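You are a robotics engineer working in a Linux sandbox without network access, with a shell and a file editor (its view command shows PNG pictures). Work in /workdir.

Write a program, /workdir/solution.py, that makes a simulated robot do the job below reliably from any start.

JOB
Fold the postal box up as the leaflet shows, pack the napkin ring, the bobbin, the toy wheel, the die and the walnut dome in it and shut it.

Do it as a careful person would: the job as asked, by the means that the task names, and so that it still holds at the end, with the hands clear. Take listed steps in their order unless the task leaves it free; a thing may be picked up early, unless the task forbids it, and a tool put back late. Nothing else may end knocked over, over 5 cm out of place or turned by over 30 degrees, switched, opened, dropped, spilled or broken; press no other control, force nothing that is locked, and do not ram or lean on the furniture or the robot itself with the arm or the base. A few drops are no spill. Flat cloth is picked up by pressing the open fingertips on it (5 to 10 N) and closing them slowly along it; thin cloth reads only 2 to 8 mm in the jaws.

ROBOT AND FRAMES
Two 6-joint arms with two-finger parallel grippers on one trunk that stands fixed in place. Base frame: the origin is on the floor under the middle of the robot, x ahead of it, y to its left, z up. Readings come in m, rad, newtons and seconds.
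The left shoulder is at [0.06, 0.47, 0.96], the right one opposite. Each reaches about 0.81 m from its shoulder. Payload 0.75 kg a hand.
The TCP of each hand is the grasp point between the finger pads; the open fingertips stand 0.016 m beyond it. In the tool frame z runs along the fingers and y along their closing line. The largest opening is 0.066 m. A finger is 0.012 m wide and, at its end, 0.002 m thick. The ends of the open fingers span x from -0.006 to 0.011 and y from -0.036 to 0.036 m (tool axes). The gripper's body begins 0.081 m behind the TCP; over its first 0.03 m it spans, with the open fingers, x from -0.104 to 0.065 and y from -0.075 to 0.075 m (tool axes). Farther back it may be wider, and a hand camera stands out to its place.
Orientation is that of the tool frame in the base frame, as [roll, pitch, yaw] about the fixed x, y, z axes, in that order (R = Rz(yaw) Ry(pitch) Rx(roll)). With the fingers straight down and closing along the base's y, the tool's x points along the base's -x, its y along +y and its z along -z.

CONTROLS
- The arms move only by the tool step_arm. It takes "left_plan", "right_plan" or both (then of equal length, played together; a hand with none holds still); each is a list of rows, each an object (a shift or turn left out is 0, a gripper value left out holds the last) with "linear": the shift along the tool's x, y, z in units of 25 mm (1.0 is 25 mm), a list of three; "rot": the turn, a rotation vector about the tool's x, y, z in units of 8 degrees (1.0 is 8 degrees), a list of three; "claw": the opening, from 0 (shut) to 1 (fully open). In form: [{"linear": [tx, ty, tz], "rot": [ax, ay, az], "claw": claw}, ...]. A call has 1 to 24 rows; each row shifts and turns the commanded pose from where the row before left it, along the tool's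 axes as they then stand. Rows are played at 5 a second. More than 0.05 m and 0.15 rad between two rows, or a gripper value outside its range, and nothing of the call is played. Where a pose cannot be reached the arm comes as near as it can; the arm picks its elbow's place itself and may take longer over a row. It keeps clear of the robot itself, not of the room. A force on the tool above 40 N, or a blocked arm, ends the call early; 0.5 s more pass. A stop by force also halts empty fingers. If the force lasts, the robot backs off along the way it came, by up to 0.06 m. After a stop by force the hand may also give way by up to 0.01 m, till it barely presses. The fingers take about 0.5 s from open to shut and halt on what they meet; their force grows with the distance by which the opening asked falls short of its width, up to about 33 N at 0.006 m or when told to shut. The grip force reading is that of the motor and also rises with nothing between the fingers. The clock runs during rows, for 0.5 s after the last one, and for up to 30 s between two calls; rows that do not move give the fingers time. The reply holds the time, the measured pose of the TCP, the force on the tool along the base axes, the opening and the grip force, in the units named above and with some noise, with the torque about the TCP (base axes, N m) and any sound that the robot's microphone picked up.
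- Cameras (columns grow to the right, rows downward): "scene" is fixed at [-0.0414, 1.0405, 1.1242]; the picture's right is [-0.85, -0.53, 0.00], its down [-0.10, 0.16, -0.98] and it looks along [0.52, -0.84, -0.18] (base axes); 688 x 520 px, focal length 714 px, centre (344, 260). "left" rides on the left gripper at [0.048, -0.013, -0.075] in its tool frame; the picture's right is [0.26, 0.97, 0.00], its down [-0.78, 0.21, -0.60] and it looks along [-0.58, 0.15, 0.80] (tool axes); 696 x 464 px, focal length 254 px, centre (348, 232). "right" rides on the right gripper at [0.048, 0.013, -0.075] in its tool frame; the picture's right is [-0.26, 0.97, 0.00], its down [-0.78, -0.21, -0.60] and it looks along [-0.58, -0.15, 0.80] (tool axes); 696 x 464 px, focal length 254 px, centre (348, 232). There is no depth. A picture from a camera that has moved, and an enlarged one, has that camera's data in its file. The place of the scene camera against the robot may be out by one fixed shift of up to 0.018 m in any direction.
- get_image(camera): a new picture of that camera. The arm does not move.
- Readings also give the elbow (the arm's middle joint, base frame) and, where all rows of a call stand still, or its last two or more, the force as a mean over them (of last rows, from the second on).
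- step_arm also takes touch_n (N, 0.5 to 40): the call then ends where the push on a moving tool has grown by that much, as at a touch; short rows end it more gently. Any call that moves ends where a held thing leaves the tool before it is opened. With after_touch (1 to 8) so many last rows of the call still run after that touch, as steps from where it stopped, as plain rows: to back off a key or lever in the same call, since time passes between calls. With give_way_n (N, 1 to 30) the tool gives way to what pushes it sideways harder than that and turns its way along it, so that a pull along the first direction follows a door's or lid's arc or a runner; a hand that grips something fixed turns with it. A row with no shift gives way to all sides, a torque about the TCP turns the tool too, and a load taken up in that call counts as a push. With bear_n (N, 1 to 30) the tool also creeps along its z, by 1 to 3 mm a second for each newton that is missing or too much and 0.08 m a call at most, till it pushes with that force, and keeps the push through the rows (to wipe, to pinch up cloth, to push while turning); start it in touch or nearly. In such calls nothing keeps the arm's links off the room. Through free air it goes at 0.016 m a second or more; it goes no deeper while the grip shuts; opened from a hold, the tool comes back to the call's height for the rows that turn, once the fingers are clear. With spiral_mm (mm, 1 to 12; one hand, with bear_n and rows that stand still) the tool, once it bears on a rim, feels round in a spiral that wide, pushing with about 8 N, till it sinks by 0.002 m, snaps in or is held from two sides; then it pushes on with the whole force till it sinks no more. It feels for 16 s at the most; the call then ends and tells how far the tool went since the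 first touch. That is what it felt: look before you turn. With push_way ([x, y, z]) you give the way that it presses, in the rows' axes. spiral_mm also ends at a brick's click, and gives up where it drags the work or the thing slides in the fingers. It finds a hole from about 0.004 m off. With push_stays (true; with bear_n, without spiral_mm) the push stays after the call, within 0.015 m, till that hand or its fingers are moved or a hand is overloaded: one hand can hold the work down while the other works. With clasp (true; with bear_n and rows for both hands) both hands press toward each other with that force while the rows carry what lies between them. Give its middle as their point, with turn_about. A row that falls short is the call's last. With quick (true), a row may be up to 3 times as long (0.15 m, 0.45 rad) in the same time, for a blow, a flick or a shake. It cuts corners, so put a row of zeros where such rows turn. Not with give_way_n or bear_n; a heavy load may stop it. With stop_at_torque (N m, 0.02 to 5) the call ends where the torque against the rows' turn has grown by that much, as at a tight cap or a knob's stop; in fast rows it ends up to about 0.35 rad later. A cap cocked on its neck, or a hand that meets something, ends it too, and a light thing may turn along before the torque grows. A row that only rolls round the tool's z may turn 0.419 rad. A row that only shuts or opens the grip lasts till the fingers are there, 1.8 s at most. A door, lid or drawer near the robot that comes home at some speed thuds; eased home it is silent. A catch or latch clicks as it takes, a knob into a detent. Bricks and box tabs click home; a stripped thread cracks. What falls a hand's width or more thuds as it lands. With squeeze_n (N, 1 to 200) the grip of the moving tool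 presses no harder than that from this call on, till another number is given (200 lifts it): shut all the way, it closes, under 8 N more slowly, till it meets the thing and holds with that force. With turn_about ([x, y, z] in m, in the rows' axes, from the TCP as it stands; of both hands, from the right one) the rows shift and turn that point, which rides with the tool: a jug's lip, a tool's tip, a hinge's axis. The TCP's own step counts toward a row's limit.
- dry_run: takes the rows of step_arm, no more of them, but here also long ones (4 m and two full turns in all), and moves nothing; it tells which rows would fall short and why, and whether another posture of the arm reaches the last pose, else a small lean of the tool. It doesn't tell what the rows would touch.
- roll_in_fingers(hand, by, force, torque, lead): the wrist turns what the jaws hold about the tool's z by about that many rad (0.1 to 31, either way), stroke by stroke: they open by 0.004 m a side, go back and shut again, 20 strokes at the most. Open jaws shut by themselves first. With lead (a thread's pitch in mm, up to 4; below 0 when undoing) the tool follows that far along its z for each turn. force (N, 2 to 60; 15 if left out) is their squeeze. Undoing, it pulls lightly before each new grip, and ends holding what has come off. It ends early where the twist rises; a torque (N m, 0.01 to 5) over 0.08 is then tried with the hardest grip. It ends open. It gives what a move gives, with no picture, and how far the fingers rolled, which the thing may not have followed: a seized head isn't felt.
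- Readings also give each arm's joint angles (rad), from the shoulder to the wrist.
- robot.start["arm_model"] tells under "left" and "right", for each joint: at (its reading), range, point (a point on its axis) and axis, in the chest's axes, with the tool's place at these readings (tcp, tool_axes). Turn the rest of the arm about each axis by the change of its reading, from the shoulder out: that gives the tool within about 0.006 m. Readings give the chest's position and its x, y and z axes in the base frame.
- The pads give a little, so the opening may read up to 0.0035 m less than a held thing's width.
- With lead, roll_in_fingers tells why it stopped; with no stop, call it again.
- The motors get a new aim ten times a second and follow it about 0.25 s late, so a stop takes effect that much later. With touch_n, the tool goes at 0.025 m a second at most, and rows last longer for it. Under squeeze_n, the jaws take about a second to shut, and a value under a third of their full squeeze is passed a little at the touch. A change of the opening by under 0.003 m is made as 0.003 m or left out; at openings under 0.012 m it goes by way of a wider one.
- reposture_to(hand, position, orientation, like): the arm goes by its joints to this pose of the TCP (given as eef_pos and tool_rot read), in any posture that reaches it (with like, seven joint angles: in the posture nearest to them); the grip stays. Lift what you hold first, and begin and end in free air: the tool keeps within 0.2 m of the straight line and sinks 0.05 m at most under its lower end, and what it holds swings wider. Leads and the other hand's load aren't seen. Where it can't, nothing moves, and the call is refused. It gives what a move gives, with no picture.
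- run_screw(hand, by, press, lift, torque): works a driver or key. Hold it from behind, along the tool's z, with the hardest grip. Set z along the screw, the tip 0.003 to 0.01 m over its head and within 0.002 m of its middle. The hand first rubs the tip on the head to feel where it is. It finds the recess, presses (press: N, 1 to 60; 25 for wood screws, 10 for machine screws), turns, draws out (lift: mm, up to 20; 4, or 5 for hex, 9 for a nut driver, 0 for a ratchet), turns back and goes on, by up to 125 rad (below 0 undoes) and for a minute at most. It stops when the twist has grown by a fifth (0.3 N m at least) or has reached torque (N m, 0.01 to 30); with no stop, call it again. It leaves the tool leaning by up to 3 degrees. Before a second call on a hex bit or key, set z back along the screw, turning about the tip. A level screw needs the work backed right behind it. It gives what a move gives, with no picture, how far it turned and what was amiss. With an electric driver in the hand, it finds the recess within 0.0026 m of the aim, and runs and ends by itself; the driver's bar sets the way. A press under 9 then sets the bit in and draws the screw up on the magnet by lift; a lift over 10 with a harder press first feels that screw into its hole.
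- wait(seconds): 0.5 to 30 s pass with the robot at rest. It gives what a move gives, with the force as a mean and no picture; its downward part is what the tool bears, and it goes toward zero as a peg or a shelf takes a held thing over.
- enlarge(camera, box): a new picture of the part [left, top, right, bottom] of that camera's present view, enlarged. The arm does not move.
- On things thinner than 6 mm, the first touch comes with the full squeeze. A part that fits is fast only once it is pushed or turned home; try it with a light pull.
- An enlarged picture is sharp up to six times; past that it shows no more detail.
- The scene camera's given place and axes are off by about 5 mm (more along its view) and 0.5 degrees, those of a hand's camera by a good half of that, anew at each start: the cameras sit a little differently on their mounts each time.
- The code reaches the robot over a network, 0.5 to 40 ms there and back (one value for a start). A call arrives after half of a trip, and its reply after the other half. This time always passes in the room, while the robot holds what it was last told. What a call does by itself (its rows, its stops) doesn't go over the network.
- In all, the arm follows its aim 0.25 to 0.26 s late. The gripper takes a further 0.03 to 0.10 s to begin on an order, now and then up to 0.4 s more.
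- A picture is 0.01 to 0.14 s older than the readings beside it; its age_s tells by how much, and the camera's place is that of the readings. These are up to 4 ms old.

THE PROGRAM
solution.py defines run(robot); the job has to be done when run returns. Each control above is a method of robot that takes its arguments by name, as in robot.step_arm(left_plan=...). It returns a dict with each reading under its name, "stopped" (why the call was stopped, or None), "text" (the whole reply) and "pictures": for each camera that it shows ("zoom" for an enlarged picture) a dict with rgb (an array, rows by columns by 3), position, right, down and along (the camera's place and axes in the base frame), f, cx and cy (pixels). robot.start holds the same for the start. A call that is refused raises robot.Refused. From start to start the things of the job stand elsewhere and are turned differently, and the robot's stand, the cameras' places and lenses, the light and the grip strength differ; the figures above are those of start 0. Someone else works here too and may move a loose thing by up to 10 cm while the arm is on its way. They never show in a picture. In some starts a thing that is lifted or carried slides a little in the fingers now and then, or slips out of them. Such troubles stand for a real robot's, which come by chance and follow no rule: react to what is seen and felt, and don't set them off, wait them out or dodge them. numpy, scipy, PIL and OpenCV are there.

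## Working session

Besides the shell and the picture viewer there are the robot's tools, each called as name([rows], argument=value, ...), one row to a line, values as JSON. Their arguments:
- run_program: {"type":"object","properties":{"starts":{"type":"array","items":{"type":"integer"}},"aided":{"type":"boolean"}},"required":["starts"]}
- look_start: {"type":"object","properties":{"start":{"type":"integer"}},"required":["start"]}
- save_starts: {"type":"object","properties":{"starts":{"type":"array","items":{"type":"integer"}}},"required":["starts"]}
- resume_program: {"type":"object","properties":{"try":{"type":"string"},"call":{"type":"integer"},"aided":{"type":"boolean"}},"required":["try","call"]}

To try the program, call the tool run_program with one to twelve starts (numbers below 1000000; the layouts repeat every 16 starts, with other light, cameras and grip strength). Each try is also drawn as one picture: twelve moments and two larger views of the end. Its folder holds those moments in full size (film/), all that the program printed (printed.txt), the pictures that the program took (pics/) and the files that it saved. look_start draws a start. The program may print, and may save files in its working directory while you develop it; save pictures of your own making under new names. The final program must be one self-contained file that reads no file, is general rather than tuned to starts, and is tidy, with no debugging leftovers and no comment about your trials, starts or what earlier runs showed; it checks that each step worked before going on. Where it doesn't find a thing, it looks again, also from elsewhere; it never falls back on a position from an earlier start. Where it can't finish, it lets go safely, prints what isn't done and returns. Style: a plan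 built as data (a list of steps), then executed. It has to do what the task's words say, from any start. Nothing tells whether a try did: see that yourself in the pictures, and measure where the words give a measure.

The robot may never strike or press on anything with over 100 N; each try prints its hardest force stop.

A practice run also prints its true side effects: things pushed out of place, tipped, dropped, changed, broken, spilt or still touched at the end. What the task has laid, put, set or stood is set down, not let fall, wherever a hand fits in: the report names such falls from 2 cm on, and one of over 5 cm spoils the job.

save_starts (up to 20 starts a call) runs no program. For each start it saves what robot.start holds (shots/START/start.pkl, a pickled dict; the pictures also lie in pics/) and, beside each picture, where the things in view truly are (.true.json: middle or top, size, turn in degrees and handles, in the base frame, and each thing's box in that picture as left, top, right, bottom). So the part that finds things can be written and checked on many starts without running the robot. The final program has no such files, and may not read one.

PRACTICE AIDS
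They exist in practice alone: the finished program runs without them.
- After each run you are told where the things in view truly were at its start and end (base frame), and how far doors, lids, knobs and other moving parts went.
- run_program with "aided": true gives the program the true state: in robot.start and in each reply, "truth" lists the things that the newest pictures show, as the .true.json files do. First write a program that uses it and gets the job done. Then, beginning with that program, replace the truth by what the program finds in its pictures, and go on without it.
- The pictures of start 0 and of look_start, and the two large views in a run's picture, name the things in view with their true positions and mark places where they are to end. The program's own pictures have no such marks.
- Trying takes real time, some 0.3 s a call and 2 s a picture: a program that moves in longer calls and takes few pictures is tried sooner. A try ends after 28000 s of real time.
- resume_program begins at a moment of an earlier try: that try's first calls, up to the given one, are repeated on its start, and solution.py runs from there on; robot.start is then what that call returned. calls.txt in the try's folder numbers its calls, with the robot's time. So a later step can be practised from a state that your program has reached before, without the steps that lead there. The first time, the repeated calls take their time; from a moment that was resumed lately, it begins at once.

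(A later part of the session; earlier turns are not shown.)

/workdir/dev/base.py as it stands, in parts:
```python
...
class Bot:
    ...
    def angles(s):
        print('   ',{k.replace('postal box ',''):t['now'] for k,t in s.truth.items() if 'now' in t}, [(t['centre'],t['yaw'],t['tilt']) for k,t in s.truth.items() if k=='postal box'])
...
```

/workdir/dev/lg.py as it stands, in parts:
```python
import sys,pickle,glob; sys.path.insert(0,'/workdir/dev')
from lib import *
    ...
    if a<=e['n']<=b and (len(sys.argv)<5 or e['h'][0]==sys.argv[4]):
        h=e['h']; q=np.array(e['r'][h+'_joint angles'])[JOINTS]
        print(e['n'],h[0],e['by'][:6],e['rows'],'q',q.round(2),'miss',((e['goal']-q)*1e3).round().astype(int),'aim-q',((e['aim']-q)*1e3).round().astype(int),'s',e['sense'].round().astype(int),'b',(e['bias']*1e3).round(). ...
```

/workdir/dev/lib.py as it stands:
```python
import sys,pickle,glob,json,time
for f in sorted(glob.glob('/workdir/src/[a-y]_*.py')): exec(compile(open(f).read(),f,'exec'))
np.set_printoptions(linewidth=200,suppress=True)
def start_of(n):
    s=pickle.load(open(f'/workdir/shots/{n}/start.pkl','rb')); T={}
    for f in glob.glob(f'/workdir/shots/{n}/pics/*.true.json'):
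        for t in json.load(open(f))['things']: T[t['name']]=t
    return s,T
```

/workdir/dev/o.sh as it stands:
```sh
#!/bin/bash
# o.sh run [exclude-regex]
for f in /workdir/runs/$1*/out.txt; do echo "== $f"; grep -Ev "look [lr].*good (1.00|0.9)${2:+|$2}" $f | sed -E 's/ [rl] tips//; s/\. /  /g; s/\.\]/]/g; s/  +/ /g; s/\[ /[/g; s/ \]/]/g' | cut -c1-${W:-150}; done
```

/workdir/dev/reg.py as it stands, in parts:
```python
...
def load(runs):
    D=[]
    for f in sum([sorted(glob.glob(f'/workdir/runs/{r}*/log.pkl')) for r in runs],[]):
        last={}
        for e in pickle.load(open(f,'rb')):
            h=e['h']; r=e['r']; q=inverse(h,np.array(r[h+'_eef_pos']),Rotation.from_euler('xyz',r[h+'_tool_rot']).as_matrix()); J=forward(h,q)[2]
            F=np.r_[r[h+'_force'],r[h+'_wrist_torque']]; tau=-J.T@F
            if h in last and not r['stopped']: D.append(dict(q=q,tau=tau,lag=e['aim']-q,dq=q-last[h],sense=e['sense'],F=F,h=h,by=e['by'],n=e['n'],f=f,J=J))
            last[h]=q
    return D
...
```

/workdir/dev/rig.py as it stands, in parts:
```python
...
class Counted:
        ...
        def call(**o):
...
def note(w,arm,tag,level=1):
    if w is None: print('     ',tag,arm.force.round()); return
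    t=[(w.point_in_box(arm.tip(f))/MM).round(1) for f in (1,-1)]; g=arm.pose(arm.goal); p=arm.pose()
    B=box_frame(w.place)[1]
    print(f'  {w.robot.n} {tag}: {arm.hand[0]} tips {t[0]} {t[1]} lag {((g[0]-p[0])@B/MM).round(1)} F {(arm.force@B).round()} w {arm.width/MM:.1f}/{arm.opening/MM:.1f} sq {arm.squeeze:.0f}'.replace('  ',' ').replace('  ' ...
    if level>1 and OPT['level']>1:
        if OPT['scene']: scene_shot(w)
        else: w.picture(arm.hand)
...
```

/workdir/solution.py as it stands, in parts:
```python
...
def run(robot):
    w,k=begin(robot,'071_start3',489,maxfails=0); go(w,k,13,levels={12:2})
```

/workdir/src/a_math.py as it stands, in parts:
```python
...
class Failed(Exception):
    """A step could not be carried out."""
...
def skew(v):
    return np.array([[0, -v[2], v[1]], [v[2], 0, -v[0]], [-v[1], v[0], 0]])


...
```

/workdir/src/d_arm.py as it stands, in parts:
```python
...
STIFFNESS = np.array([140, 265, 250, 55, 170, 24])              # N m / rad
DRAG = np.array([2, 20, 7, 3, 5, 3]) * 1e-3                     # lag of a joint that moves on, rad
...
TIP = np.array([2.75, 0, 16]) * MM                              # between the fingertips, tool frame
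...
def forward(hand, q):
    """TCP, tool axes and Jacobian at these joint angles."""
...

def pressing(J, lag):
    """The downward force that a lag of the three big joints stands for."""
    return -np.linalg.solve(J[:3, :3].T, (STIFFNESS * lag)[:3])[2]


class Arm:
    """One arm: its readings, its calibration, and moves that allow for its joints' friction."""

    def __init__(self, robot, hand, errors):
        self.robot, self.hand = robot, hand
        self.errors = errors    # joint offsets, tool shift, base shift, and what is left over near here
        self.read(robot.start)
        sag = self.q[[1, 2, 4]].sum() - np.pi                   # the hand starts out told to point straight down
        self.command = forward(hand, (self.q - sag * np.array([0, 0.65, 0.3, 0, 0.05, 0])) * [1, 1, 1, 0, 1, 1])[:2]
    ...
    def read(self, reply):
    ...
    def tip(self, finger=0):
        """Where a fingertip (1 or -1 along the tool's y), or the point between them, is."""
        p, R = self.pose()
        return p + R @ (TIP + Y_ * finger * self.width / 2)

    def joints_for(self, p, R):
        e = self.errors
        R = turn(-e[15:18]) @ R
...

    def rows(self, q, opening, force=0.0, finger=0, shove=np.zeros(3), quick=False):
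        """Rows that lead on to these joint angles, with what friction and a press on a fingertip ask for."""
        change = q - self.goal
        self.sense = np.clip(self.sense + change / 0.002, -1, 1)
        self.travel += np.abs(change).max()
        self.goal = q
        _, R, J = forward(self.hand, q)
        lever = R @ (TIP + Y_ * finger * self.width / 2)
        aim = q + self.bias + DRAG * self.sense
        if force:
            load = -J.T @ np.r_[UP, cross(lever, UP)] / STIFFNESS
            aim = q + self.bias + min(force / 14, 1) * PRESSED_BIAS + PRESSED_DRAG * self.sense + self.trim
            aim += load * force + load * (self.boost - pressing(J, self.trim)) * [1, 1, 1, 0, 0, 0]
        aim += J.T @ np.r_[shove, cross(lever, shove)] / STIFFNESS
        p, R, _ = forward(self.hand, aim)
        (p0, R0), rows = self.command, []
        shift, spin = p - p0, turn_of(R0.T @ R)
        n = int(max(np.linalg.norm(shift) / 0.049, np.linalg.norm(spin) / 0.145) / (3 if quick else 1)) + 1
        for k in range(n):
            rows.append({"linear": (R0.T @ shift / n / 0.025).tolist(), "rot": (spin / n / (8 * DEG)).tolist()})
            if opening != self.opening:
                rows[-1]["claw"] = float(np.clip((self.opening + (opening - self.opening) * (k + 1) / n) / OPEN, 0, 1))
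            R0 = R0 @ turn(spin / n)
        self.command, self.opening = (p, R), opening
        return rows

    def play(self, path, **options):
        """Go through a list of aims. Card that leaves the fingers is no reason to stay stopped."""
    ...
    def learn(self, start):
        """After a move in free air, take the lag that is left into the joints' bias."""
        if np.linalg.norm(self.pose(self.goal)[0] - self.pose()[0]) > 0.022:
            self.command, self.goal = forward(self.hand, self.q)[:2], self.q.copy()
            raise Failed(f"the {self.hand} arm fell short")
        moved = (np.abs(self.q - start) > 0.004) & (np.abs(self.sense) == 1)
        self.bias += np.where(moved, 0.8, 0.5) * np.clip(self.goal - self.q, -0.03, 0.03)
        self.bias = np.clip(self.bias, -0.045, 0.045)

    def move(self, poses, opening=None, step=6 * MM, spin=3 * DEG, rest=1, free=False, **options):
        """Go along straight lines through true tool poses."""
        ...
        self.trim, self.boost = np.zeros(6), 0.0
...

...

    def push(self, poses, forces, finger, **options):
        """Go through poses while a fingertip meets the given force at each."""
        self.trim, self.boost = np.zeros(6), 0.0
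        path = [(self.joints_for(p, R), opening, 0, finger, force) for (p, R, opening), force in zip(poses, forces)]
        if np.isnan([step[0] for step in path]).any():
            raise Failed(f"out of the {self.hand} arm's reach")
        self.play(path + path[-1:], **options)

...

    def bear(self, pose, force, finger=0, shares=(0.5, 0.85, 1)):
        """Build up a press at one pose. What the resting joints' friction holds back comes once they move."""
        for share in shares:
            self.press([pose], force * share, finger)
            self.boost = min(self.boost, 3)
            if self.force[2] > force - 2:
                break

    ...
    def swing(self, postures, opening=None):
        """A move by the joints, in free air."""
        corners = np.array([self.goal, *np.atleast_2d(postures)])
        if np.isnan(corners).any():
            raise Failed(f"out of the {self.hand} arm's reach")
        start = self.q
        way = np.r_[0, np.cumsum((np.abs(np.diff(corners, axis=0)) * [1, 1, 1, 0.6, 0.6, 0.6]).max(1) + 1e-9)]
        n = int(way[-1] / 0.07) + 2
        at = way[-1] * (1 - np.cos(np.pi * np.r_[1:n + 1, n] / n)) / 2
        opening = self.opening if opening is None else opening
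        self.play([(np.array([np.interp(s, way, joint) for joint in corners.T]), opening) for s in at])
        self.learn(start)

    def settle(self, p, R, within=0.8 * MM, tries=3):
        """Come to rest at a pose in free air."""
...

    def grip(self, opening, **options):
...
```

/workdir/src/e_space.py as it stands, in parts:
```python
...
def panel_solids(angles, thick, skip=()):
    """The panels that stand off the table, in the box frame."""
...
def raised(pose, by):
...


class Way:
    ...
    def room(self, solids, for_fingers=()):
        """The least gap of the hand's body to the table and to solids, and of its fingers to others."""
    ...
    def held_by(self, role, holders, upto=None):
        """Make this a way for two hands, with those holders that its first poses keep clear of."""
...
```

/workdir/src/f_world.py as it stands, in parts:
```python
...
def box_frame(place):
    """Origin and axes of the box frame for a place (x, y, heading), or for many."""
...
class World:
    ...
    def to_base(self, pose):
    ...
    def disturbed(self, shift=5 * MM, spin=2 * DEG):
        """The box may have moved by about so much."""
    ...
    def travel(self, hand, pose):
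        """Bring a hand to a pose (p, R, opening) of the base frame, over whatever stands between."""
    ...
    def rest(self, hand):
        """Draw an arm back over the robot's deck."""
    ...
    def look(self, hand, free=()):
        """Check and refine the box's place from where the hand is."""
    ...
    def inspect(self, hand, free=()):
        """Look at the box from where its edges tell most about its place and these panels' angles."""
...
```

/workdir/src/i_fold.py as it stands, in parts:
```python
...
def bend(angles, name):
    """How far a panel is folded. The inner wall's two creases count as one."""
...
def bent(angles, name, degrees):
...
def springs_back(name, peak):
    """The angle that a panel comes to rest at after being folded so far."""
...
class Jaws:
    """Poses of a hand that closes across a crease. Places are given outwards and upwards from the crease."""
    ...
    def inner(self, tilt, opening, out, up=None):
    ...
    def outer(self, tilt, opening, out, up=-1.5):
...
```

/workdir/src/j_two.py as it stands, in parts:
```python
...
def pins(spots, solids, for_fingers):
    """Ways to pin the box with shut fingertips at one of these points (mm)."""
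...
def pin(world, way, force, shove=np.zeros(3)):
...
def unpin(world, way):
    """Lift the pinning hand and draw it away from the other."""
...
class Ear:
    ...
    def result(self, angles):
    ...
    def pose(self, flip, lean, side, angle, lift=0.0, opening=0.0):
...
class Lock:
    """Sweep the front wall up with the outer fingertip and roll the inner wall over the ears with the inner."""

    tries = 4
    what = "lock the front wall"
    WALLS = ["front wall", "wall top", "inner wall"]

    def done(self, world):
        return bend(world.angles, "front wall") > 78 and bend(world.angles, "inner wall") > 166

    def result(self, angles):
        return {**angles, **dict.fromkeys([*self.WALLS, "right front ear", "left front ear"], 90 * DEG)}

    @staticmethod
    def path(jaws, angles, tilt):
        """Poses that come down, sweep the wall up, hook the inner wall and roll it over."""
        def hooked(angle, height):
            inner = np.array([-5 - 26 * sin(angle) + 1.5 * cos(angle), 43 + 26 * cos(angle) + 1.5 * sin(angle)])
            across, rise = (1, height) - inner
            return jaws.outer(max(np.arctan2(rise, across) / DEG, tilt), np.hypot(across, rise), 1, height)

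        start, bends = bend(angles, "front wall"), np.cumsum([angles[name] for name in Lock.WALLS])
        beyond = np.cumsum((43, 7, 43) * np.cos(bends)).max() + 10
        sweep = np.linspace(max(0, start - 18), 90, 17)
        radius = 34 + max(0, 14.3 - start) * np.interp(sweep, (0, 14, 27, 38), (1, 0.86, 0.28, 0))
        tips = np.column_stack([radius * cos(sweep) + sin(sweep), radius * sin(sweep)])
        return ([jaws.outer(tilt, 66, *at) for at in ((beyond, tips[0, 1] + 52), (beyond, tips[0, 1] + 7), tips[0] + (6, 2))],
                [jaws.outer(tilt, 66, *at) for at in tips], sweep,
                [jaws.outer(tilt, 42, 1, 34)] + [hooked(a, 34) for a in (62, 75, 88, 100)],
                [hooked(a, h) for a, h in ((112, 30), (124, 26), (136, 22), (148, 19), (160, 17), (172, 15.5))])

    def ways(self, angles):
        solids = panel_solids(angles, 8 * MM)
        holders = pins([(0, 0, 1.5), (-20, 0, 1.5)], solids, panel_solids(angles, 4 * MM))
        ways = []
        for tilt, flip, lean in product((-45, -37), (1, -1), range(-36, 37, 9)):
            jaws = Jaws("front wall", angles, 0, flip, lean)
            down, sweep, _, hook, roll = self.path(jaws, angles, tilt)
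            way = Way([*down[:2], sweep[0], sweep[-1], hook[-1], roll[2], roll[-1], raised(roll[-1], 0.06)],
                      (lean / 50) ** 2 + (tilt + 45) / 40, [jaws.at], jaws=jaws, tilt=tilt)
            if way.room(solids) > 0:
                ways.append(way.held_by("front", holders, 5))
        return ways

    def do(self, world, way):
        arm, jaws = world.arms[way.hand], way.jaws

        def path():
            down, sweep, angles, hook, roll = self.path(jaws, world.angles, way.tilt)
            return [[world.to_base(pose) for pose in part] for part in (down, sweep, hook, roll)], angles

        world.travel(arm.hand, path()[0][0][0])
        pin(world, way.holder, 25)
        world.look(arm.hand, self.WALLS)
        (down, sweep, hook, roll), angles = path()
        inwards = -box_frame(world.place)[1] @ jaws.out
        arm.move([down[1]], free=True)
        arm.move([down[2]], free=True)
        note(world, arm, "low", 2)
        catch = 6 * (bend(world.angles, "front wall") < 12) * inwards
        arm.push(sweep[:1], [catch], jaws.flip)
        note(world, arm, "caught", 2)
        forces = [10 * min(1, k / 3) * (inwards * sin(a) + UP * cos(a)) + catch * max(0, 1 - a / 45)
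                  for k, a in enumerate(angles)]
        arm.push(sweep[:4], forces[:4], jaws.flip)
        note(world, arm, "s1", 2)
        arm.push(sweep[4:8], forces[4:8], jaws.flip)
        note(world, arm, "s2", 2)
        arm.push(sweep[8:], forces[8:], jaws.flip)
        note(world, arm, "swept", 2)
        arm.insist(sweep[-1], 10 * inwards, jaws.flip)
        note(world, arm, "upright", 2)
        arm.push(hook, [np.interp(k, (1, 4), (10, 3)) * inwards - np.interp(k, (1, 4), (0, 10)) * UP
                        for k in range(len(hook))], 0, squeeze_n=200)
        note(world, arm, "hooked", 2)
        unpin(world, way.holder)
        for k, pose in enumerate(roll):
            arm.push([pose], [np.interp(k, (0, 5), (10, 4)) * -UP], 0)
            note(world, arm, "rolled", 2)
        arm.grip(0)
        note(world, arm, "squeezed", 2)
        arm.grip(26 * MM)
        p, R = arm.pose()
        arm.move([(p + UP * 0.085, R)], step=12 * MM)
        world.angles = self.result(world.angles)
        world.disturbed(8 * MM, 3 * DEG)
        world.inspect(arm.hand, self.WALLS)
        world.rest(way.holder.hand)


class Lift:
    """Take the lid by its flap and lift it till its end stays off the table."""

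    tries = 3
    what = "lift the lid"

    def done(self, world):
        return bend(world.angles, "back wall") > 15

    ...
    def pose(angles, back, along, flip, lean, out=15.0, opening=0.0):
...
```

```bash
cd /workdir; cat > /tmp/g.py <<'E'
import sys,pickle,glob; sys.path.insert(0,'/workdir/dev')
from lib import *
np.set_printoptions(linewidth=200,suppress=True,precision=1)
def load(runs):
    L=[]
    for r,upto in runs: L+=[e for e in pickle.load(open(glob.glob(f'/workdir/runs/{r}*/log.pkl')[0],'rb')) if e['n']<=upto]
    return L
DATA=[load(r) for r in ([('067_start5',9999)],[('069_start3',334),('071_start3',489),('072',9999)],[('068',9999)])]
def sim(qb=2.5,qt=3,rm=2.5,stop=(7,14),up=0,show=False,b0=(0,-18,-5,0,0,0)):
    old=[];new=[];kind=[]
    for L in DATA:
        for h in HANDS:
            E=[e for e in L if e.get('h')==h]
            z=np.r_[np.zeros(6),b0,DRAG*1e3]; P=np.diag(np.r_[3,3,3,7,7,3,2,6,4,2,2,2,1,6,2.5,1,1.5,1.5]**2.); anchor=None; q0=None; g0=None; tr=0
            for i,e in enumerate(E[:-1]):
                q=np.array(e['r'][h+'_joint angles'])[JOINTS]; p,R,J=forward(h,q)
                if anchor is None: anchor=p; q0=q; g0=q
                tr+=np.abs(q-g0).max(); g0=q
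                if e['r'].get('stopped'):
                    z[:6]=0; z[2]=-up; P[:6]=0; P[:,:6]=0; P[:6,:6]=np.diag(np.repeat(stop,3)**2.); anchor=p
                elif (E[i+1]['bias']!=e['bias']).any() and e['by'] in('swing','move') and np.abs(e['goal']-q).max()<.2:
                    M=np.eye(6); M[:3,3:]=-skew(p-anchor); H=np.hstack([M,J,J*e['sense']])
                    P[6:12,6:12]+=np.eye(6)*(qb**2+qt**2*min(tr,1)); tr=0
                    moved=(np.abs(q-q0)>.004)&(np.abs(e['sense'])==1)
                    y=J@(e['aim']-q)*1e3-H@z; S=H@P@H.T+J@np.diag((rm+~moved*z[12:]*.4)**2)@J.T
                    S*=max(1,y@np.linalg.solve(S,y)/20)
                    K=P@H.T@np.linalg.inv(S); z+=K@y; P-=K@H@P
                    old.append(np.linalg.norm((J@(e['goal']-q))[:3])*1e3); new.append(np.linalg.norm(y[:3])); kind.append(e['by'])
                    if show and new[-1]>9: print(h,e['n'],e['by'],y,q.round(2))
                if e['rows']<19: q0=q
    old,new,kind=map(np.array,(old,new,kind))
    return [np.percentile(a[kind==k],[50,90,98]) for k in('swing','move') for a in ((old,new) if show else (new,))]
print(*sim(show=True))
for o in (dict(qb=1),dict(qb=1.5,qt=2),dict(qb=1.5,qt=4),dict(rm=1.5),dict(qb=1,qt=2,rm=1.5),dict(up=4),dict(stop=(4,10)),dict(stop=(10,25))): print(o,*sim(**o))
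E
python /tmp/g.py
```

```text
left 58 move [  1.8  -3.   14.7 -19.9 -17.5   2.6] [ 0.9  0.8  1.2 -0.2  1.   0.6]
left 133 move [ -1.2  -2.8   9.8 -13.6  -7.1   1.8] [ 0.7  0.8  1.3 -0.1  0.9  0.2]
right 72 move [  1.8   3.2  12.   15.8 -13.7  -2.9] [ 1.   0.7  1.3 -0.2  1.   0.8]
right 151 swing [  1.3   2.3   9.7  14.6 -17.7   1.3] [ 0.8  0.6  1.2 -0.2  1.3  1.8]
left 295 swing [  0.6  -2.9  16.7 -32.3 -18.   -4.4] [ 1.1  0.8  0.9 -0.2  1.4 -0.3]
left 596 move [ -1.6   1.9 -11.4  16.7  -1.7  -7.8] [ 0.9  0.9  1.1  1.   0.7 -0.3]
left 597 move [ -3.1   2.1 -13.6  20.1   5.   -7.2] [ 0.9  0.9  1.1  1.1  0.7 -0.4]
right 488 swing [  0.4  -5.7 -15.2 -38.4  16.4   5.4] [ 1.1  0.9  0.7 -0.3  1.7 -1.7]
[ 4.2 10.7 13.9] [3.5 7.8 9.7] [2.2 4.5 8.3] [ 1.9  4.8 12.1]
{'qb': 1} [ 3.5  6.9 11.4] [ 2.1  4.7 13.2]
{'qb': 1.5, 'qt': 2} [ 3.4  7.  12. ] [ 2.1  4.7 13.6]
{'qb': 1.5, 'qt': 4} [3.7 7.6 9.6] [ 2.   4.9 12.2]
{'rm': 1.5} [ 3.5  7.9 10.8] [ 1.9  4.9 12.4]
{'qb': 1, 'qt': 2, 'rm': 1.5} [ 3.4  7.4 13.4] [ 2.1  4.9 14.5]
{'up': 4} [3.4 7.5 9.7] [ 1.9  4.8 12.1]
{'stop': (4, 10)} [3.4 7.6 9.8] [ 1.9  4.8 12.1]
{'stop': (10, 25)} [3.5 7.8 9.7] [ 1.9  4.8 12.1]
```

```bash
cd /workdir; cat > dev/ed.py <<'E'
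def sub(f,a,b,n=1):
    f='/workdir/'+f; s=open(f).read(); assert s.count(a)>=1,(f,a); open(f,'w').write(s.replace(a,b) if n==0 else s.replace(a,b,n))
def between(f,a,b,new):
    """replace from the start of a up to the start of b"""
    f='/workdir/'+f; s=open(f).read(); i=s.index(a); j=s.index(b,i+1) if b else len(s); open(f,'w').write(s[:i]+new+s[j:])
E
grep -n "\.push(\|\.insist(" src/*.py | cut -c1-80; python - <<'E'
import sys; sys.path.insert(0,'/workdir/dev')
from ed import *
f='src/d_arm.py'
sub(f,'aim = q + self.bias + DRAG * self.sense\n','aim = q + self.bias + self.trim + DRAG * self.sense\n')
between(f,'    def push(self','    def bear(self','''    def trace(self, poses, finger, shove, most=14.0, **options):
        """Go through poses against a load on a fingertip; what the arm is off by is made up for in the next call."""
        path = [(self.joints_for(p, R), opening, 0, finger, shove) for p, R, opening in poses]
        if np.isnan([step[0] for step in path]).any():
            raise Failed(f"out of the {self.hand} arm's reach")
        self.play(path + path[-1:], **options)
        self.trim = self.trim + 0.65 * (self.goal - self.q)
        self.trim *= min(1, most / np.linalg.norm(force_of(forward(self.hand, self.q)[2], self.trim)))

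    def insist(self, pose, finger, shove, within=2 * MM, tries=3):
        """Keep at a pose till the fingertip is there."""
        for _ in range(tries):
            if np.linalg.norm(pose[0] + pose[1] @ (TIP + Y_ * finger * self.width / 2) - self.tip(finger)) < within:
                break
            self.trace([pose], finger, shove)

''')
between(f,'def pressing(','class Arm','''def force_of(J, lag):
    """The force that a lag of the three big joints stands for."""
    return np.linalg.solve(J[:3, :3].T, (STIFFNESS * lag)[:3])


''')
sub(f,'(self.boost - pressing(J, self.trim))','(self.boost + force_of(J, self.trim)[2])')
sub(f,'        start = self.q\n        way =','        start, self.trim = self.q, np.zeros(6)\n        way =')
sub(f,'> 0.022:','> 0.028:')
f='src/j_two.py'
between(f,'    @staticmethod\n    def path(jaws, angles','class Lift','''    @staticmethod
    def sweep(jaws, angles, tilt):
        """Poses that come down beyond the wall; angles and poses that take it up."""
        start, bends = bend(angles, "front wall"), np.cumsum([angles[name] for name in Lock.WALLS])
        beyond = np.cumsum((43, 7, 43) * np.cos(bends)).max() + 10
        arc = np.linspace(max(0, start - 18), 88, int((106 - max(start, 18)) / 5.5) + 1)
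        radius = np.interp(arc, (38, 80), (34, 30))
        radius += max(0, 14.3 - start) * np.interp(arc, (0, 14, 27, 38), (1, 0.86, 0.28, 0))
        tips = np.column_stack([radius * cos(arc) + 1.5 * sin(arc), radius * sin(arc)])
        down = (beyond, tips[0, 1] + 52), (beyond, tips[0, 1] + 8), tips[0] + (6, 2)
        return [jaws.outer(tilt, 66, *at) for at in down], arc, [jaws.outer(tilt, 66, *at) for at in tips]

    @staticmethod
    def hooked(jaws, tilt, angle):
        """The pose that holds the front wall upright and the inner wall at an angle to it."""
        top = np.interp(angle, (60, 140, 180), (22, 52, 90))
        out, up = -7 * sin(top) - 30 * sin(angle) + 1.5 * cos(angle), 43 + 7 * cos(top) + 30 * cos(angle) + 1.5 * sin(angle)
        tilt = np.clip(np.arctan2(30 - up, 2.5 - out) / DEG, tilt, 5)
        return jaws.inner(tilt, (2.5 - out) / cos(tilt), out, up)

    def ways(self, angles):
        solids = panel_solids(angles, 8 * MM)
        holders = pins([(0, 0, 1.5), (-20, 0, 1.5)], solids, panel_solids(angles, 4 * MM))
        ways = []
        for tilt, flip, lean in product((-45, -37), (1, -1), range(-36, 37, 9)):
            jaws = Jaws("front wall", angles, 0, flip, lean)
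            down, _, sweep = self.sweep(jaws, angles, tilt)
            roll = [self.hooked(jaws, tilt, angle) for angle in (105, 135, 178)]
            way = Way([*down[:2], sweep[0], sweep[-1], *roll, raised(roll[-1], 0.06)],
                      (lean / 50) ** 2 + (tilt + 45) / 40, [jaws.at], jaws=jaws, tilt=tilt)
            if way.room(solids) > 0:
                ways.append(way.held_by("front", holders, 5))
        return ways

    def do(self, world, way):
        arm, jaws = world.arms[way.hand], way.jaws
        world.travel(arm.hand, world.to_base(self.sweep(jaws, world.angles, way.tilt)[0][0]))
        pin(world, way.holder, 25)
        world.look(arm.hand, self.WALLS)
        down, arc, sweep = self.sweep(jaws, world.angles, way.tilt)
        down, sweep = ([world.to_base(pose) for pose in part] for part in (down, sweep))
        start, inwards = bend(world.angles, "front wall"), -box_frame(world.place)[1] @ jaws.out
        arm.move([down[1]], free=True)
        arm.settle(*down[2][:2], within=1.5 * MM, tries=2)
        note(world, arm, "low", 2)
        for part in [[0], *np.array_split(np.arange(1, len(arc)), len(arc) // 2)]:
            a = arc[part[-1]]
            force = np.interp(a - start, (0, 10), (0, 6)) * (inwards * sin(a) + UP * cos(a))
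            force += inwards * np.interp(a, (10, 30), (5, 0)) * (start < 12)
            arm.trace([sweep[k] for k in part], jaws.flip, force)
            note(world, arm, f"sweep {a:.0f}", 2)
        arm.insist(sweep[-1], jaws.flip, force)
        note(world, arm, "upright", 2)
        start = bend(world.angles, "inner wall")
        for a in (min(start, 80) - 8, 78, 91, 104, 116, 128, 140, 152, 165, 178):
            if a == 116:
                unpin(world, way.holder)
            force = inwards * np.interp(a, (70, 100), (6, 0)) - UP * np.interp(a, (start, start + 20, 140, 178), (0, 9, 9, 4))
            arm.trace([world.to_base(self.hooked(jaws, way.tilt, a))], -jaws.flip * (a < 135), force,
                      **{"squeeze_n": 200} if a < 78 else {})
            note(world, arm, f"roll {a:.0f}", 2)
        arm.grip(0)
        note(world, arm, "squeezed", 2)
        arm.grip(26 * MM)
        p, R = arm.pose()
        arm.move([(p + UP * 0.085, R)], step=12 * MM)
        world.angles = self.result(world.angles)
        world.disturbed(8 * MM, 3 * DEG)
        world.inspect(arm.hand, self.WALLS)
        world.rest(way.holder.hand)


''')
sub(f,'    tries = 4\n    what = "lock','    tries = 1\n    what = "lock')
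E
```

```text
src/d_arm.py:205:            self.push([pose], [force + way * added], finger)
src/j_two.py:167:        arm.push(sweep[:1], [catch], jaws.flip)
src/j_two.py:171:        arm.push(sweep[:4], forces[:4], jaws.flip)
src/j_two.py:173:        arm.push(sweep[4:8], forces[4:8], jaws.flip)
src/j_two.py:175:        arm.push(sweep[8:], forces[8:], jaws.flip)
src/j_two.py:177:        arm.insist(sweep[-1], 10 * inwards, jaws.flip)
src/j_two.py:179:        arm.push(hook, [np.interp(k, (1, 4), (10, 3)) * inwards
src/j_two.py:184:            arm.push([pose], [np.interp(k, (0, 5), (10, 4)) * -
```

resume_program(try="071_start3", call=489, aided=true)

```text
start 3: the program ran to its end; ended at 1000 s after 69 calls; force stops 0; side effects: none; picture: runs/073_start3/film.png
truly, at the start (base frame, m): postal box middle [0.255, -0.203, 0.741], turned 140.0 degrees; napkin ring middle [0.468, 0.046, 0.754], turned -119.0 degrees; postal box inside top [0.254, -0.204, 0.743], turned 140.0 degrees; bobbin middle [0.523, 0.001, 0.756], turned -124.0 degrees; toy wheel middle [0.474, -0.061, 0.75], turned -117.0 degrees; die middle [0.605, -0.07, 0.755], turned -96.0 degrees; walnut dome middle [0.562, -0.12, 0.754], turned -128.0 degrees; leaflet middle [0.421, -0.423, 0.873], turned -136.0 degrees; postal box left side middle [0.334, -0.269, 0.741], turned to 0.0 degrees (shut 90.0, open 0.0); postal box left back ear middle [0.265, -0.352, 0.741], turned to 0.0 degrees (shut 90.0, open 0.0); postal box left front ear middle [0.405, -0.184, 0.741], turned to -0.0 degrees (shut 90.0, open 0.0); postal box right front ear middle [0.247, -0.052, 0.741], turned to -0.0 degrees (shut 90.0, open 0.0); postal box inner wall middle [0.356, -0.082, 0.741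], turned to 0.0 degrees (shut 90.0, open 0.0); postal box wall top middle [0.34, -0.101, 0.741], turned to 0.0 degrees (shut 90.0, open 0.0); postal box back wall middle [0.185, -0.286, 0.741], turned to -0.0 degrees (shut 90.0, open 0.0); postal box left lid wing middle [0.189, -0.427, 0.741], turned to 0.0 degrees (shut 90.0, open 0.0)
truly, at the end (base frame, m): postal box middle [0.351, -0.113, 0.741], turned 136.0 degrees; napkin ring middle [0.598, 0.047, 0.754], turned -134.0 degrees; postal box inside top [0.35, -0.114, 0.743], turned 136.0 degrees; bobbin middle [0.684, -0.182, 0.756], turned 161.0 degrees; toy wheel middle [0.578, -0.185, 0.75], turned -132.0 degrees; die middle [0.605, -0.07, 0.755], turned -96.0 degrees; walnut dome middle [0.627, -0.126, 0.754], turned -129.0 degrees; postal box right side middle [0.292, -0.055, 0.763], turned to 86.2 degrees (shut 90.0, open 0.0); postal box inner wall middle [0.426, -0.036, 0.799], turned to 46.7 degrees (shut 90.0, open 0.0); postal box right front ear middle [0.371, -0.012, 0.765], turned to 83.6 degrees (shut 90.0, open 0.0); postal box right back ear middle [0.248, -0.135, 0.764], turned to 79.9 degrees (shut 90.0, open 0.0); postal box wall top middle [0.432, -0.03, 0.777], turned to 22.9 degrees (shut 90.0, open 0.0); postal box front wall middle [0.422, -0.04, 0.758], turned to 48.8 degrees (shut 90.0, open 0.0); postal box left front ear middle [0.453, -0.09, 0.765], turned to 82.2 degrees (shut 90.0, open 0.0); postal box left side middle [0.411, -0.171, 0.763], turned to 84.6 degrees (shut 90.0, open 0.0); postal box left back ear middle [0.334, -0.216, 0.765], turned to 81.7 degrees (shut 90.0, open 0.0)
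truly, parts that move: postal box left side turns from 90 (shut) to 0 (open) degrees: 0 at the start, 0 to 87.5 on the way, 84.6 at the end; postal box left back ear turns from 90 (shut) to 0 (open) degrees: 0 at the start, 0 to 81.9 on the way, 81.7 at the end; postal box left front ear turns from 90 (shut) to 0 (open) degrees: -0 at the start, -0 to 97.1 on the way, 82.2 at the end; postal box right front ear turns from 90 (shut) to 0 (open) degrees: -0 at the start, -0 to 96.2 on the way, 83.6 at the end; postal box inner wall turns from 90 (shut) to 0 (open) degrees: 0 at the start, 0 to 83.5 on the way, 46.7 at the end; postal box wall top turns from 90 (shut) to 0 (open) degrees: 0 at the start, 0 to 43.2 on the way, 22.9 at the end; postal box back wall turns from 90 (shut) to 0 (open) degrees: -0 at the start, -5.3 to 0.2 on the way, 0 at the end; postal box left lid wing turns from 90 (shut) to 0 (open) degrees: 0 at the start, 0 to 0.4 on the way, 0.4 at the end
```

```bash
cd /workdir; W=170 dev/o.sh 073 'zzzz' | head -60
```

```text
== /workdir/runs/073_start3/out.txt
MARK 489 0s 0s [12] lock the front wall
 route from [0.109 0.336] 44 -> here left cost 0.29 score 1.02 {'tilt': -45} (1, -27)
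 496 look r n 67 good 0.70 dx [0.2 -0.1 -0.1] err [2.7 -5] -0.9 
 502 pin: [-19.9 -1.5 0.8] [-21.8 1.7 0.8] lag [0.8 -0.1 1.7] F [-7 -1 23] w 3.7/4.0 sq 0
 503 look l n 111 good 0.48 dx [1 -1 0.5] err [2.4 -5.3] -0.9 {'front wall': (-1, 0), 'wall top': (23, 22), 'inner wall': (43, 42)}
 506 low: [140.6 -1.2 3.7] [93.8 -0.8 50.2] lag [0.5 1 0.5] F [-0 1 1] w 66.0/66.0 sq 0
 508 sweep 0: [136.1 -1.2 3.6] [89.3 -0.9 50.1] lag [-1 1 -1.4] F [7 2 2] w 66.0/66.0 sq 0
 T 509 {front wall: 2}
 510 sweep 11: [133 -0.9 16.5] [86.5 -0.7 63.3] lag [-0.2 0.7 -5.4] F [6 -8 -5] w 66.0/66.0 sq 0
 T 511 {front wall: 17}
 512 sweep 22: [132.4 -1.1 17.3] [85.7 -1.3 63.9] lag [-6.9 1.1 0.3] F [8 -5 -4] w 66.0/66.0 sq 0
 T 513 {front wall: 18}
 514 sweep 33: [130.2 -1.4 22.3] [83.3 -2.3 68.6] lag [-12.4 1.6 -0.5] F [11 -1 -2] w 66.0/66.0 sq 0
 T 515 {front wall: 24}
 516 sweep 44: [117.6 -2.9 38.1] [70.8 -2.8 84.6] lag [-5.7 2.6 -12.6] F [12 6 7] w 66.0/66.0 sq 0
 T 517 {wall top: 28, front wall: 47, right front ear: 79}
 518 sweep 55: [100.9 -3.8 47.8] [54.8 -2.2 94.8] lag [5.2 2.8 -19] F [6 3 6] w 65.8/66.0 sq 0
 T 519 {front wall: 69, right front ear: 85, left front ear: 85, left side: 82}
 520 sweep 66: [93 -3.8 50.1] [47.2 -1.9 96.9] lag [7.2 2.7 -19.1] F [4 2 7] w 65.5/66.0 sq 0
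 T 521 {front wall: 79, right front ear: 87, left front ear: 87}
 522 sweep 77: [86.6 -3.5 50.5] [40.8 -1.5 97.2] lag [7.8 2.3 -18.6] F [3 -2 5] w 65.5/66.0 sq 0
 T 523 {front wall: 86, right front ear: 89, left front ear: 89}
 524 sweep 88: [83.3 -3.1 49.8] [36.7 -1.5 96.6] lag [5.9 2.1 -17.6] F [4 5 5] w 66.0/66.0 sq 0
 T 525 {wall top: 27, front wall: 91, right front ear: 94, left front ear: 93}
 528 upright: [82.8 -3.1 49.7] [36.3 -1.5 96.5] lag [6.3 2.1 -17.5] F [5 5 6] w 66.0/66.0 sq 0
 T 529 {right front ear: 96, left front ear: 97}
 530 roll 57: [75.3 1 55] [46.2 2.5 84.7] lag [13.5 -1.7 -15.1] F [1 -5 3] w 41.6/41.6 sq 0
 T 531 {inner wall: 51, wall top: 28, front wall: 86, right front ear: 89, left side: 81, left front ear: 89}
 532 roll 78: [77.6 1.5 48] [43.6 2.5 74.6] lag [10.9 -2 -15.5] F [0 7 13] w 43.2/44.0 sq 0
 T 533 {inner wall: 72, wall top: 40, front wall: 80, right front ear: 88, left front ear: 88, left side: 83}
 534 roll 91: [76.9 1.1 48.9] [41.4 1.9 68.4] lag [11.7 -1.6 -16.5] F [-2 7 13] w 40.5/41.4 sq 0
 T 535 {inner wall: 74}
 536 roll 104: [76.4 -0.1 48.2] [41.6 0.4 60.7] lag [11.9 -0.4 -15.8] F [-3 13 22] w 37.0/38.5 sq 0
 T 537 {inner wall: 76, left side: 84}
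 539 roll 116: [83.1 -1.6 47.4] [48.3 -1.2 53.7] lag [6 1.1 -15.1] F [-1 10 20] w 35.4/35.5 sq 0
 T 540 {inner wall: 80, wall top: 42, front wall: 81, back wall: -5, right side: 85, box: (0.315, -0.155, 45.0, 9)}
 541 roll 128: [83.1 -2 47] [51.6 -1.9 47.5] lag [5.7 1.6 -14.7] F [-2 9 19] w 31.5/32.2 sq 0
 T 542 {wall top: 43, right side: 86}
 543 roll 140: [83 -2.7 46.6] [54.8 -2.7 44.4] lag [6 2.3 -16.7] F [-1 12 20] w 28.3/28.6 sq 0
 545 roll 152: [80.7 -4.5 46] [56.6 -4.6 44.1] lag [8.3 4 -21.3] F [-5 4 27] w 24.2/24.3 sq 0
 T 546 {inner wall: 84, front wall: 82, back wall: -3, box: (0.317, -0.156, 44.0, 6)}
 547 roll 165: [93.2 5.6 5] [75.1 5.4 3.2] lag [-4 -5.1 14.9] F [-2 -4 6] w 18.2/18.6 sq 0
 T 548 {inner wall: 83, front wall: 74, wall top: 38, right side: 88, left side: 88, back wall: 0, box: (0.35, -0.112, 46.0, 0)}
 549 roll 178: [89.5 4.5 3.9] [77.6 4.5 2.8] lag [-0.2 -4.2 12.6] F [-5 -4 7] w 12.0/12.1 sq 0
 T 550 {front wall: 49, right front ear: 84, right side: 86, left front ear: 82, inner wall: 47, left side: 85, wall top: 23}
 551 squeezed: [83.3 4.5 3.1] [83.3 4.5 3.1] lag [-0.1 -4.3 12.9] F [-4 -6 4] w 0.0/0.0 sq 26
 T 552 {box: (0.355, -0.108, 46.0, 0)}
 T 556 {box: (0.351, -0.113, 46.0, 0)}
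 SYNC place
 doubt 13.4 556 look l n 213 good 0.84 dx [3.6 4.2 -0.2] err [-0.3 -6.7] -0.7 {'front wall': (49, 49), 'wall top': (22, 23), 'inner wall': (46, 47)}
Traceback (most recent call last):
 File "/workdir/dev/rig.py", line 101, in go
 OPT['step']=k; OPT['level']=levels.get(k,1); mark(w,k,plan[k].what); carry_out(w,P,plan[k:])
 ~~~~~~~~~^^^^^^^^^^^^^^
 File "/workdir/src/m_run.py", line 42, in carry_out
 raise Failed(f"could not {step.what}")
lib.Failed: could not lock the front wall
```

```bash
cd /workdir; python - <<'E'
import sys; sys.path.insert(0,'/workdir/dev')
from ed import *
f='src/j_two.py'
between(f,'    @staticmethod\n    def sweep(jaws','    @staticmethod\n    def hooked','''    @staticmethod
    def sweep(jaws, angles, tilt):
        """Poses that come down beyond the wall; angles and poses that take it up. A flat wall is taken by its end."""
        start, bends = bend(angles, "front wall"), np.cumsum([angles[name] for name in Lock.WALLS])
        beyond = np.cumsum((43, 7, 43) * np.cos(bends)).max() + 10
        radius, first, last = (48.5, max(0, start - 6), 70) if start < 24 else (29, start - 14, 88)
        arc = np.linspace(first, last, int((last - first) / 5.5) + 1)
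        tips = np.column_stack([radius * cos(arc) + 1.5 * sin(arc), radius * sin(arc)])
        down = (beyond, tips[0, 1] + 52), (beyond, tips[0, 1] + 8), tips[0] + (6, 2 * (start < 24))
        return [jaws.outer(tilt, 66, *at) for at in down], arc, [jaws.outer(tilt, 66, *at) for at in tips]

''')
between(f,'    def do(self, world, way):\n        arm, jaws = world.arms[way.hand], way.jaws\n        world.travel(arm.hand, world.to_base(self.sweep','class Lift','''    def do(self, world, way):
        arm, jaws = world.arms[way.hand], way.jaws
        world.travel(arm.hand, world.to_base(self.sweep(jaws, world.angles, way.tilt)[0][0]))
        pin(world, way.holder, 25)
        world.look(arm.hand, self.WALLS)
        inwards = -box_frame(world.place)[1] @ jaws.out
        if bend(world.angles, "front wall") < 24:
            self.raise_wall(world, arm, way, inwards)
            out, up = jaws.tip(world, arm, 1)
            rest = springs_back("front wall", np.arctan2(up, out) / DEG)
            arm.move([world.to_base(jaws.outer(way.tilt, 66, radius * cos(a), radius * sin(a)))
                      for radius, a in ((51, 60), (53, 48), (57, 36), (60, 26))], step=9 * MM)
            world.angles = bent(world.angles, "front wall", max(rest, 0))
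            note(world, arm, f"rest {rest:.0f}", 2)
            if rest < 24:
                raise Failed("the front wall has not come up")
        self.raise_wall(world, arm, way, inwards)
        if jaws.tip(world, arm, 1)[1] > 40:
            raise Failed("the finger is too high on the front wall")
        start = bend(world.angles, "inner wall")
        for a in (min(start, 80) - 8, 78, 91, 104, 116, 128, 140, 152, 165, 178):
            if a == 116:
                unpin(world, way.holder)
            force = inwards * np.interp(a, (70, 100), (5, 0)) - UP * np.interp(a, (start, start + 20, 140, 178), (0, 6, 6, 4))
            arm.trace([world.to_base(self.hooked(jaws, way.tilt, a))], -jaws.flip * (a < 135), force,
                      **{"squeeze_n": 200} if a < 78 else {})
            note(world, arm, f"roll {a:.0f}", 2)
            if np.linalg.norm(arm.pose(arm.goal)[0] - arm.pose()[0]) > 16 * MM:
                raise Failed("the inner wall does not go over")
        arm.grip(0)
        note(world, arm, "squeezed", 2)
        arm.grip(26 * MM)
        p, R = arm.pose()
        arm.move([(p + UP * 0.085, R)], step=12 * MM)
        world.angles = self.result(world.angles)
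        world.disturbed(8 * MM, 3 * DEG)
        world.inspect(arm.hand, self.WALLS)
        world.rest(way.holder.hand)

    def raise_wall(self, world, arm, way, inwards):
        down, arc, sweep = self.sweep(way.jaws, world.angles, way.tilt)
        down, sweep = ([world.to_base(pose) for pose in part] for part in (down, sweep))
        start = bend(world.angles, "front wall")
        arm.move([down[1]], free=True)
        arm.settle(*down[2][:2], within=1.5 * MM, tries=2)
        note(world, arm, "low", 2)
        for part in [[0], *np.array_split(np.arange(1, len(arc)), len(arc) // 2)]:
            a = arc[part[-1]]
            force = np.interp(a - start, (0, 15), (0, 4)) * (inwards * sin(a) + UP * cos(a))
            force += inwards * np.interp(a, (10, 45), (5, 0)) * (start < 24)
            arm.trace([sweep[k] for k in part], way.jaws.flip, force, most=9)
            note(world, arm, f"sweep {a:.0f}", 2)
        if start >= 24:
            arm.insist(sweep[-1], way.jaws.flip, force)
            note(world, arm, "upright", 2)


''')
sub(f,'''            way = Way([*down[:2], sweep[0], sweep[-1], *roll''','''            way = Way([*down[:2], sweep[0], self.hooked(jaws, tilt, 55), *roll''')
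E
```

```text
(no output)
```

resume_program(try="071_start3", call=489, aided=true)

```text
start 3: the program ran to its end; ended at 989 s after 61 calls; force stops 0; side effects: none; picture: runs/074_start3/film.png
truly, at the start (base frame, m): postal box middle [0.255, -0.203, 0.741], turned 140.0 degrees; napkin ring middle [0.468, 0.046, 0.754], turned -119.0 degrees; postal box inside top [0.254, -0.204, 0.743], turned 140.0 degrees; bobbin middle [0.523, 0.001, 0.756], turned -124.0 degrees; toy wheel middle [0.474, -0.061, 0.75], turned -117.0 degrees; die middle [0.605, -0.07, 0.755], turned -96.0 degrees; walnut dome middle [0.562, -0.12, 0.754], turned -128.0 degrees; leaflet middle [0.421, -0.423, 0.873], turned -136.0 degrees; postal box left side middle [0.334, -0.269, 0.741], turned to 0.0 degrees (shut 90.0, open 0.0); postal box left back ear middle [0.265, -0.352, 0.741], turned to 0.0 degrees (shut 90.0, open 0.0); postal box left front ear middle [0.405, -0.184, 0.741], turned to -0.0 degrees (shut 90.0, open 0.0); postal box right front ear middle [0.247, -0.052, 0.741], turned to -0.0 degrees (shut 90.0, open 0.0); postal box inner wall middle [0.356, -0.082, 0.741], turned to 0.0 degrees (shut 90.0, open 0.0); postal box wall top middle [0.34, -0.101, 0.741], turned to 0.0 degrees (shut 90.0, open 0.0); postal box back wall middle [0.185, -0.286, 0.741], turned to -0.0 degrees (shut 90.0, open 0.0); postal box left lid wing middle [0.189, -0.427, 0.741], turned to 0.0 degrees (shut 90.0, open 0.0)
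truly, at the end (base frame, m): postal box middle [0.308, -0.157, 0.741], turned 135.0 degrees; napkin ring middle [0.598, 0.047, 0.754], turned -134.0 degrees; postal box inside top [0.307, -0.158, 0.743], turned 135.0 degrees; bobbin middle [0.684, -0.182, 0.756], turned 161.0 degrees; toy wheel middle [0.578, -0.185, 0.75], turned -132.0 degrees; die middle [0.605, -0.07, 0.755], turned -96.0 degrees; walnut dome middle [0.627, -0.126, 0.754], turned -129.0 degrees; postal box left back ear middle [0.292, -0.264, 0.77], turned to 81.9 degrees (shut 90.0, open 0.0); postal box right back ear middle [0.2, -0.172, 0.769], turned to 80.1 degrees (shut 90.0, open 0.0); postal box left side middle [0.37, -0.22, 0.762], turned to 71.3 degrees (shut 90.0, open 0.0); postal box right side middle [0.246, -0.094, 0.762], turned to 73.7 degrees (shut 90.0, open 0.0); postal box back wall middle [0.231, -0.233, 0.742], turned to 0.1 degrees (shut 90.0, open 0.0); postal box inner wall middle [0.38, -0.086, 0.802], turned to 42.8 degrees (shut 90.0, open 0.0); postal box left front ear middle [0.414, -0.141, 0.77], turned to 81.8 degrees (shut 90.0, open 0.0); postal box front wall middle [0.378, -0.088, 0.759], turned to 56.0 degrees (shut 90.0, open 0.0); postal box right front ear middle [0.327, -0.051, 0.77], turned to 81.0 degrees (shut 90.0, open 0.0)
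truly, parts that move: postal box left side turns from 90 (shut) to 0 (open) degrees: 0 at the start, 0 to 83.7 on the way, 71.3 at the end; postal box left back ear turns from 90 (shut) to 0 (open) degrees: 0 at the start, 0 to 81.9 on the way, 81.9 at the end; postal box left front ear turns from 90 (shut) to 0 (open) degrees: -0 at the start, -0 to 81.9 on the way, 81.8 at the end; postal box right front ear turns from 90 (shut) to 0 (open) degrees: -0 at the start, -0 to 147.1 on the way, 81 at the end; postal box inner wall turns from 90 (shut) to 0 (open) degrees: 0 at the start, 0 to 73.8 on the way, 42.8 at the end; postal box wall top turns from 90 (shut) to 0 (open) degrees: 0 at the start, 0 to 38.8 on the way, 32 at the end; postal box back wall turns from 90 (shut) to 0 (open) degrees: -0 at the start, -0 to 0.4 on the way, 0.1 at the end; postal box left lid wing turns from 90 (shut) to 0 (open) degrees: 0 at the start, 0 to 0 on the way, 0 at the end
```

```bash
cd /workdir; W=170 dev/o.sh 074 'zzzz' | head -80
```

```text
== /workdir/runs/074_start3/out.txt
MARK 489 0s 0s [12] lock the front wall
 route from [0.109 0.336] 44 -> here left cost 0.29 score 1.02 {'tilt': -45} (1, -27)
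 496 look r n 85 good 0.80 dx [2.1 -0.3 0.2] err [1.7 -5.8] -0.9 
 502 pin: [-19.3 -1.3 1.2] [-22.4 0.6 0.5] lag [0.8 0.3 1.6] F [-4 -1 23] w 3.7/4.0 sq 0
 503 look l n 111 good 0.61 dx [0.3 -1.4 0.9] err [1.5 -5.9] -0.9 {'front wall': (-1, 0), 'wall top': (22, 22), 'inner wall': (42, 42)}
 506 low: [141.5 -0.7 2.8] [95 -0.8 49.6] lag [-0.4 0.7 1.4] F [-1 2 2] w 66.0/66.0 sq 0
 508 sweep 0: [130.9 0.2 2.2] [84.3 0.5 48.9] lag [4.3 -0.4 0] F [4 3 0] w 66.0/66.0 sq 0
 T 509 {front wall: 6}
 510 sweep 12: [127.1 2.3 12.8] [80.6 2.8 59.6] lag [7.2 -2.4 -0.8] F [2 -8 -6] w 66.0/66.0 sq 0
 T 511 {front wall: 19}
 512 sweep 23: [127 4.8 16.4] [80.4 4.5 63.1] lag [4.7 -4.3 4.9] F [1 -6 -7] w 66.0/66.0 sq 0
 T 513 {front wall: 23}
 514 sweep 35: [128.6 -0.5 30.6] [81.8 -0.2 77.2] lag [-1.2 0.4 -0.6] F [1 -7 -6] w 66.0/66.0 sq 0
 T 515 {front wall: 32}
 516 sweep 47: [127.8 -3.6 44.5] [80.9 -3.5 91] lag [-6.5 3.3 -6.9] F [3 -4 -3] w 66.0/66.0 sq 0
 T 517 {inner wall: 52, wall top: 27, front wall: 23}
 518 sweep 58: [117.3 -3 46.5] [70.6 -3 93] lag [-3.8 2.7 -2.9] F [3 -2 -2] w 66.0/66.0 sq 0
 T 519 {inner wall: 63, wall top: 34, front wall: 27}
 520 sweep 70: [104.4 -0.6 49.5] [57.7 -0.2 96.1] lag [0.3 0.4 -1.7] F [4 1 -1] w 66.0/66.0 sq 0
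 T 521 {inner wall: 74, wall top: 39}
 522 rest 35: [139.4 2.8 27.4] [92.6 2.9 73.9] lag [1.3 -2.7 1.1] F [0 4 2] w 66.0/66.0 sq 0
 T 523 {inner wall: 43, wall top: 22, front wall: 12}
 526 low: [135.8 -3.1 10.7] [88.6 -3.7 56.8] lag [-15.1 3.1 2.3] F [14 12 6] w 66.0/66.0 sq 0
 T 527 {wall top: 24, front wall: 8}
 528 sweep 21: [135.9 -3.3 10.4] [88.8 -4.8 56.6] lag [-21.2 3.7 2.5] F [18 10 4] w 66.0/66.0 sq 0
 530 sweep 33: [133.9 -3.4 16.8] [87.2 -5.1 63.4] lag [-21.8 3.9 1] F [17 6 2] w 66.0/66.0 sq 1
 T 531 {front wall: 16}
 532 sweep 44: [128.2 -5 28.3] [81.8 -6.5 75.3] lag [-19.5 5.3 -6.2] F [19 7 4] w 66.0/66.0 sq 0
 T 533 {wall top: 27, front wall: 30}
 534 sweep 55: [79.1 -2.3 52.1] [33.3 1.2 99.5] lag [24.8 0.4 -26.2] F [7 -0 1] w 66.0/66.0 sq 0
 T 535 {wall top: 33, front wall: 94, right front ear: 115, left side: 80, right side: 80}
 536 sweep 66: [79.2 -2.3 51.9] [33.6 0.2 99.3] lag [19.9 1 -23.3] F [6 3 6] w 65.8/66.0 sq 0
 T 537 {right front ear: 118}
 538 sweep 77: [79.1 -2.4 52] [33.3 0 99.5] lag [14.9 1.1 -21.6] F [5 5 5] w 66.0/66.0 sq 0
 T 539 {left side: 79}
 540 sweep 88: [76.9 -2.5 51.5] [30.9 -0.8 98.8] lag [11.8 1.6 -20.4] F [8 10 7] w 66.0/66.0 sq 0
 T 541 {front wall: 97, right front ear: 138, left side: 76, right side: 79}
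 544 upright: [74.2 -3.1 51.1] [29 -1.2 98.1] lag [14 2 -19.8] F [4 6 9] w 65.3/66.0 sq 0
 T 545 {inner wall: 41, wall top: 32, front wall: 100, right front ear: 143, left side: 72, right side: 75}
Trying to lock the front wall: the finger is too high on the front wall.
Traceback (most recent call last):
 File "/workdir/dev/rig.py", line 101, in go
 OPT['step']=k; OPT['level']=levels.get(k,1); mark(w,k,plan[k].what); carry_out(w,P,plan[k:])
 ~~~~~~~~~^^^^^^^^^^^^^^
 File "/workdir/src/m_run.py", line 40, in carry_out
 world.find_box()
 ~~~~~~~~~~~~~~^^
 File "/workdir/dev/rig.py", line 72, in find_box
 if OPT['fails']>OPT.get('maxfails',2): raise SystemExit
 ^^^^^^^^^^^^^^^^
SystemExit
```

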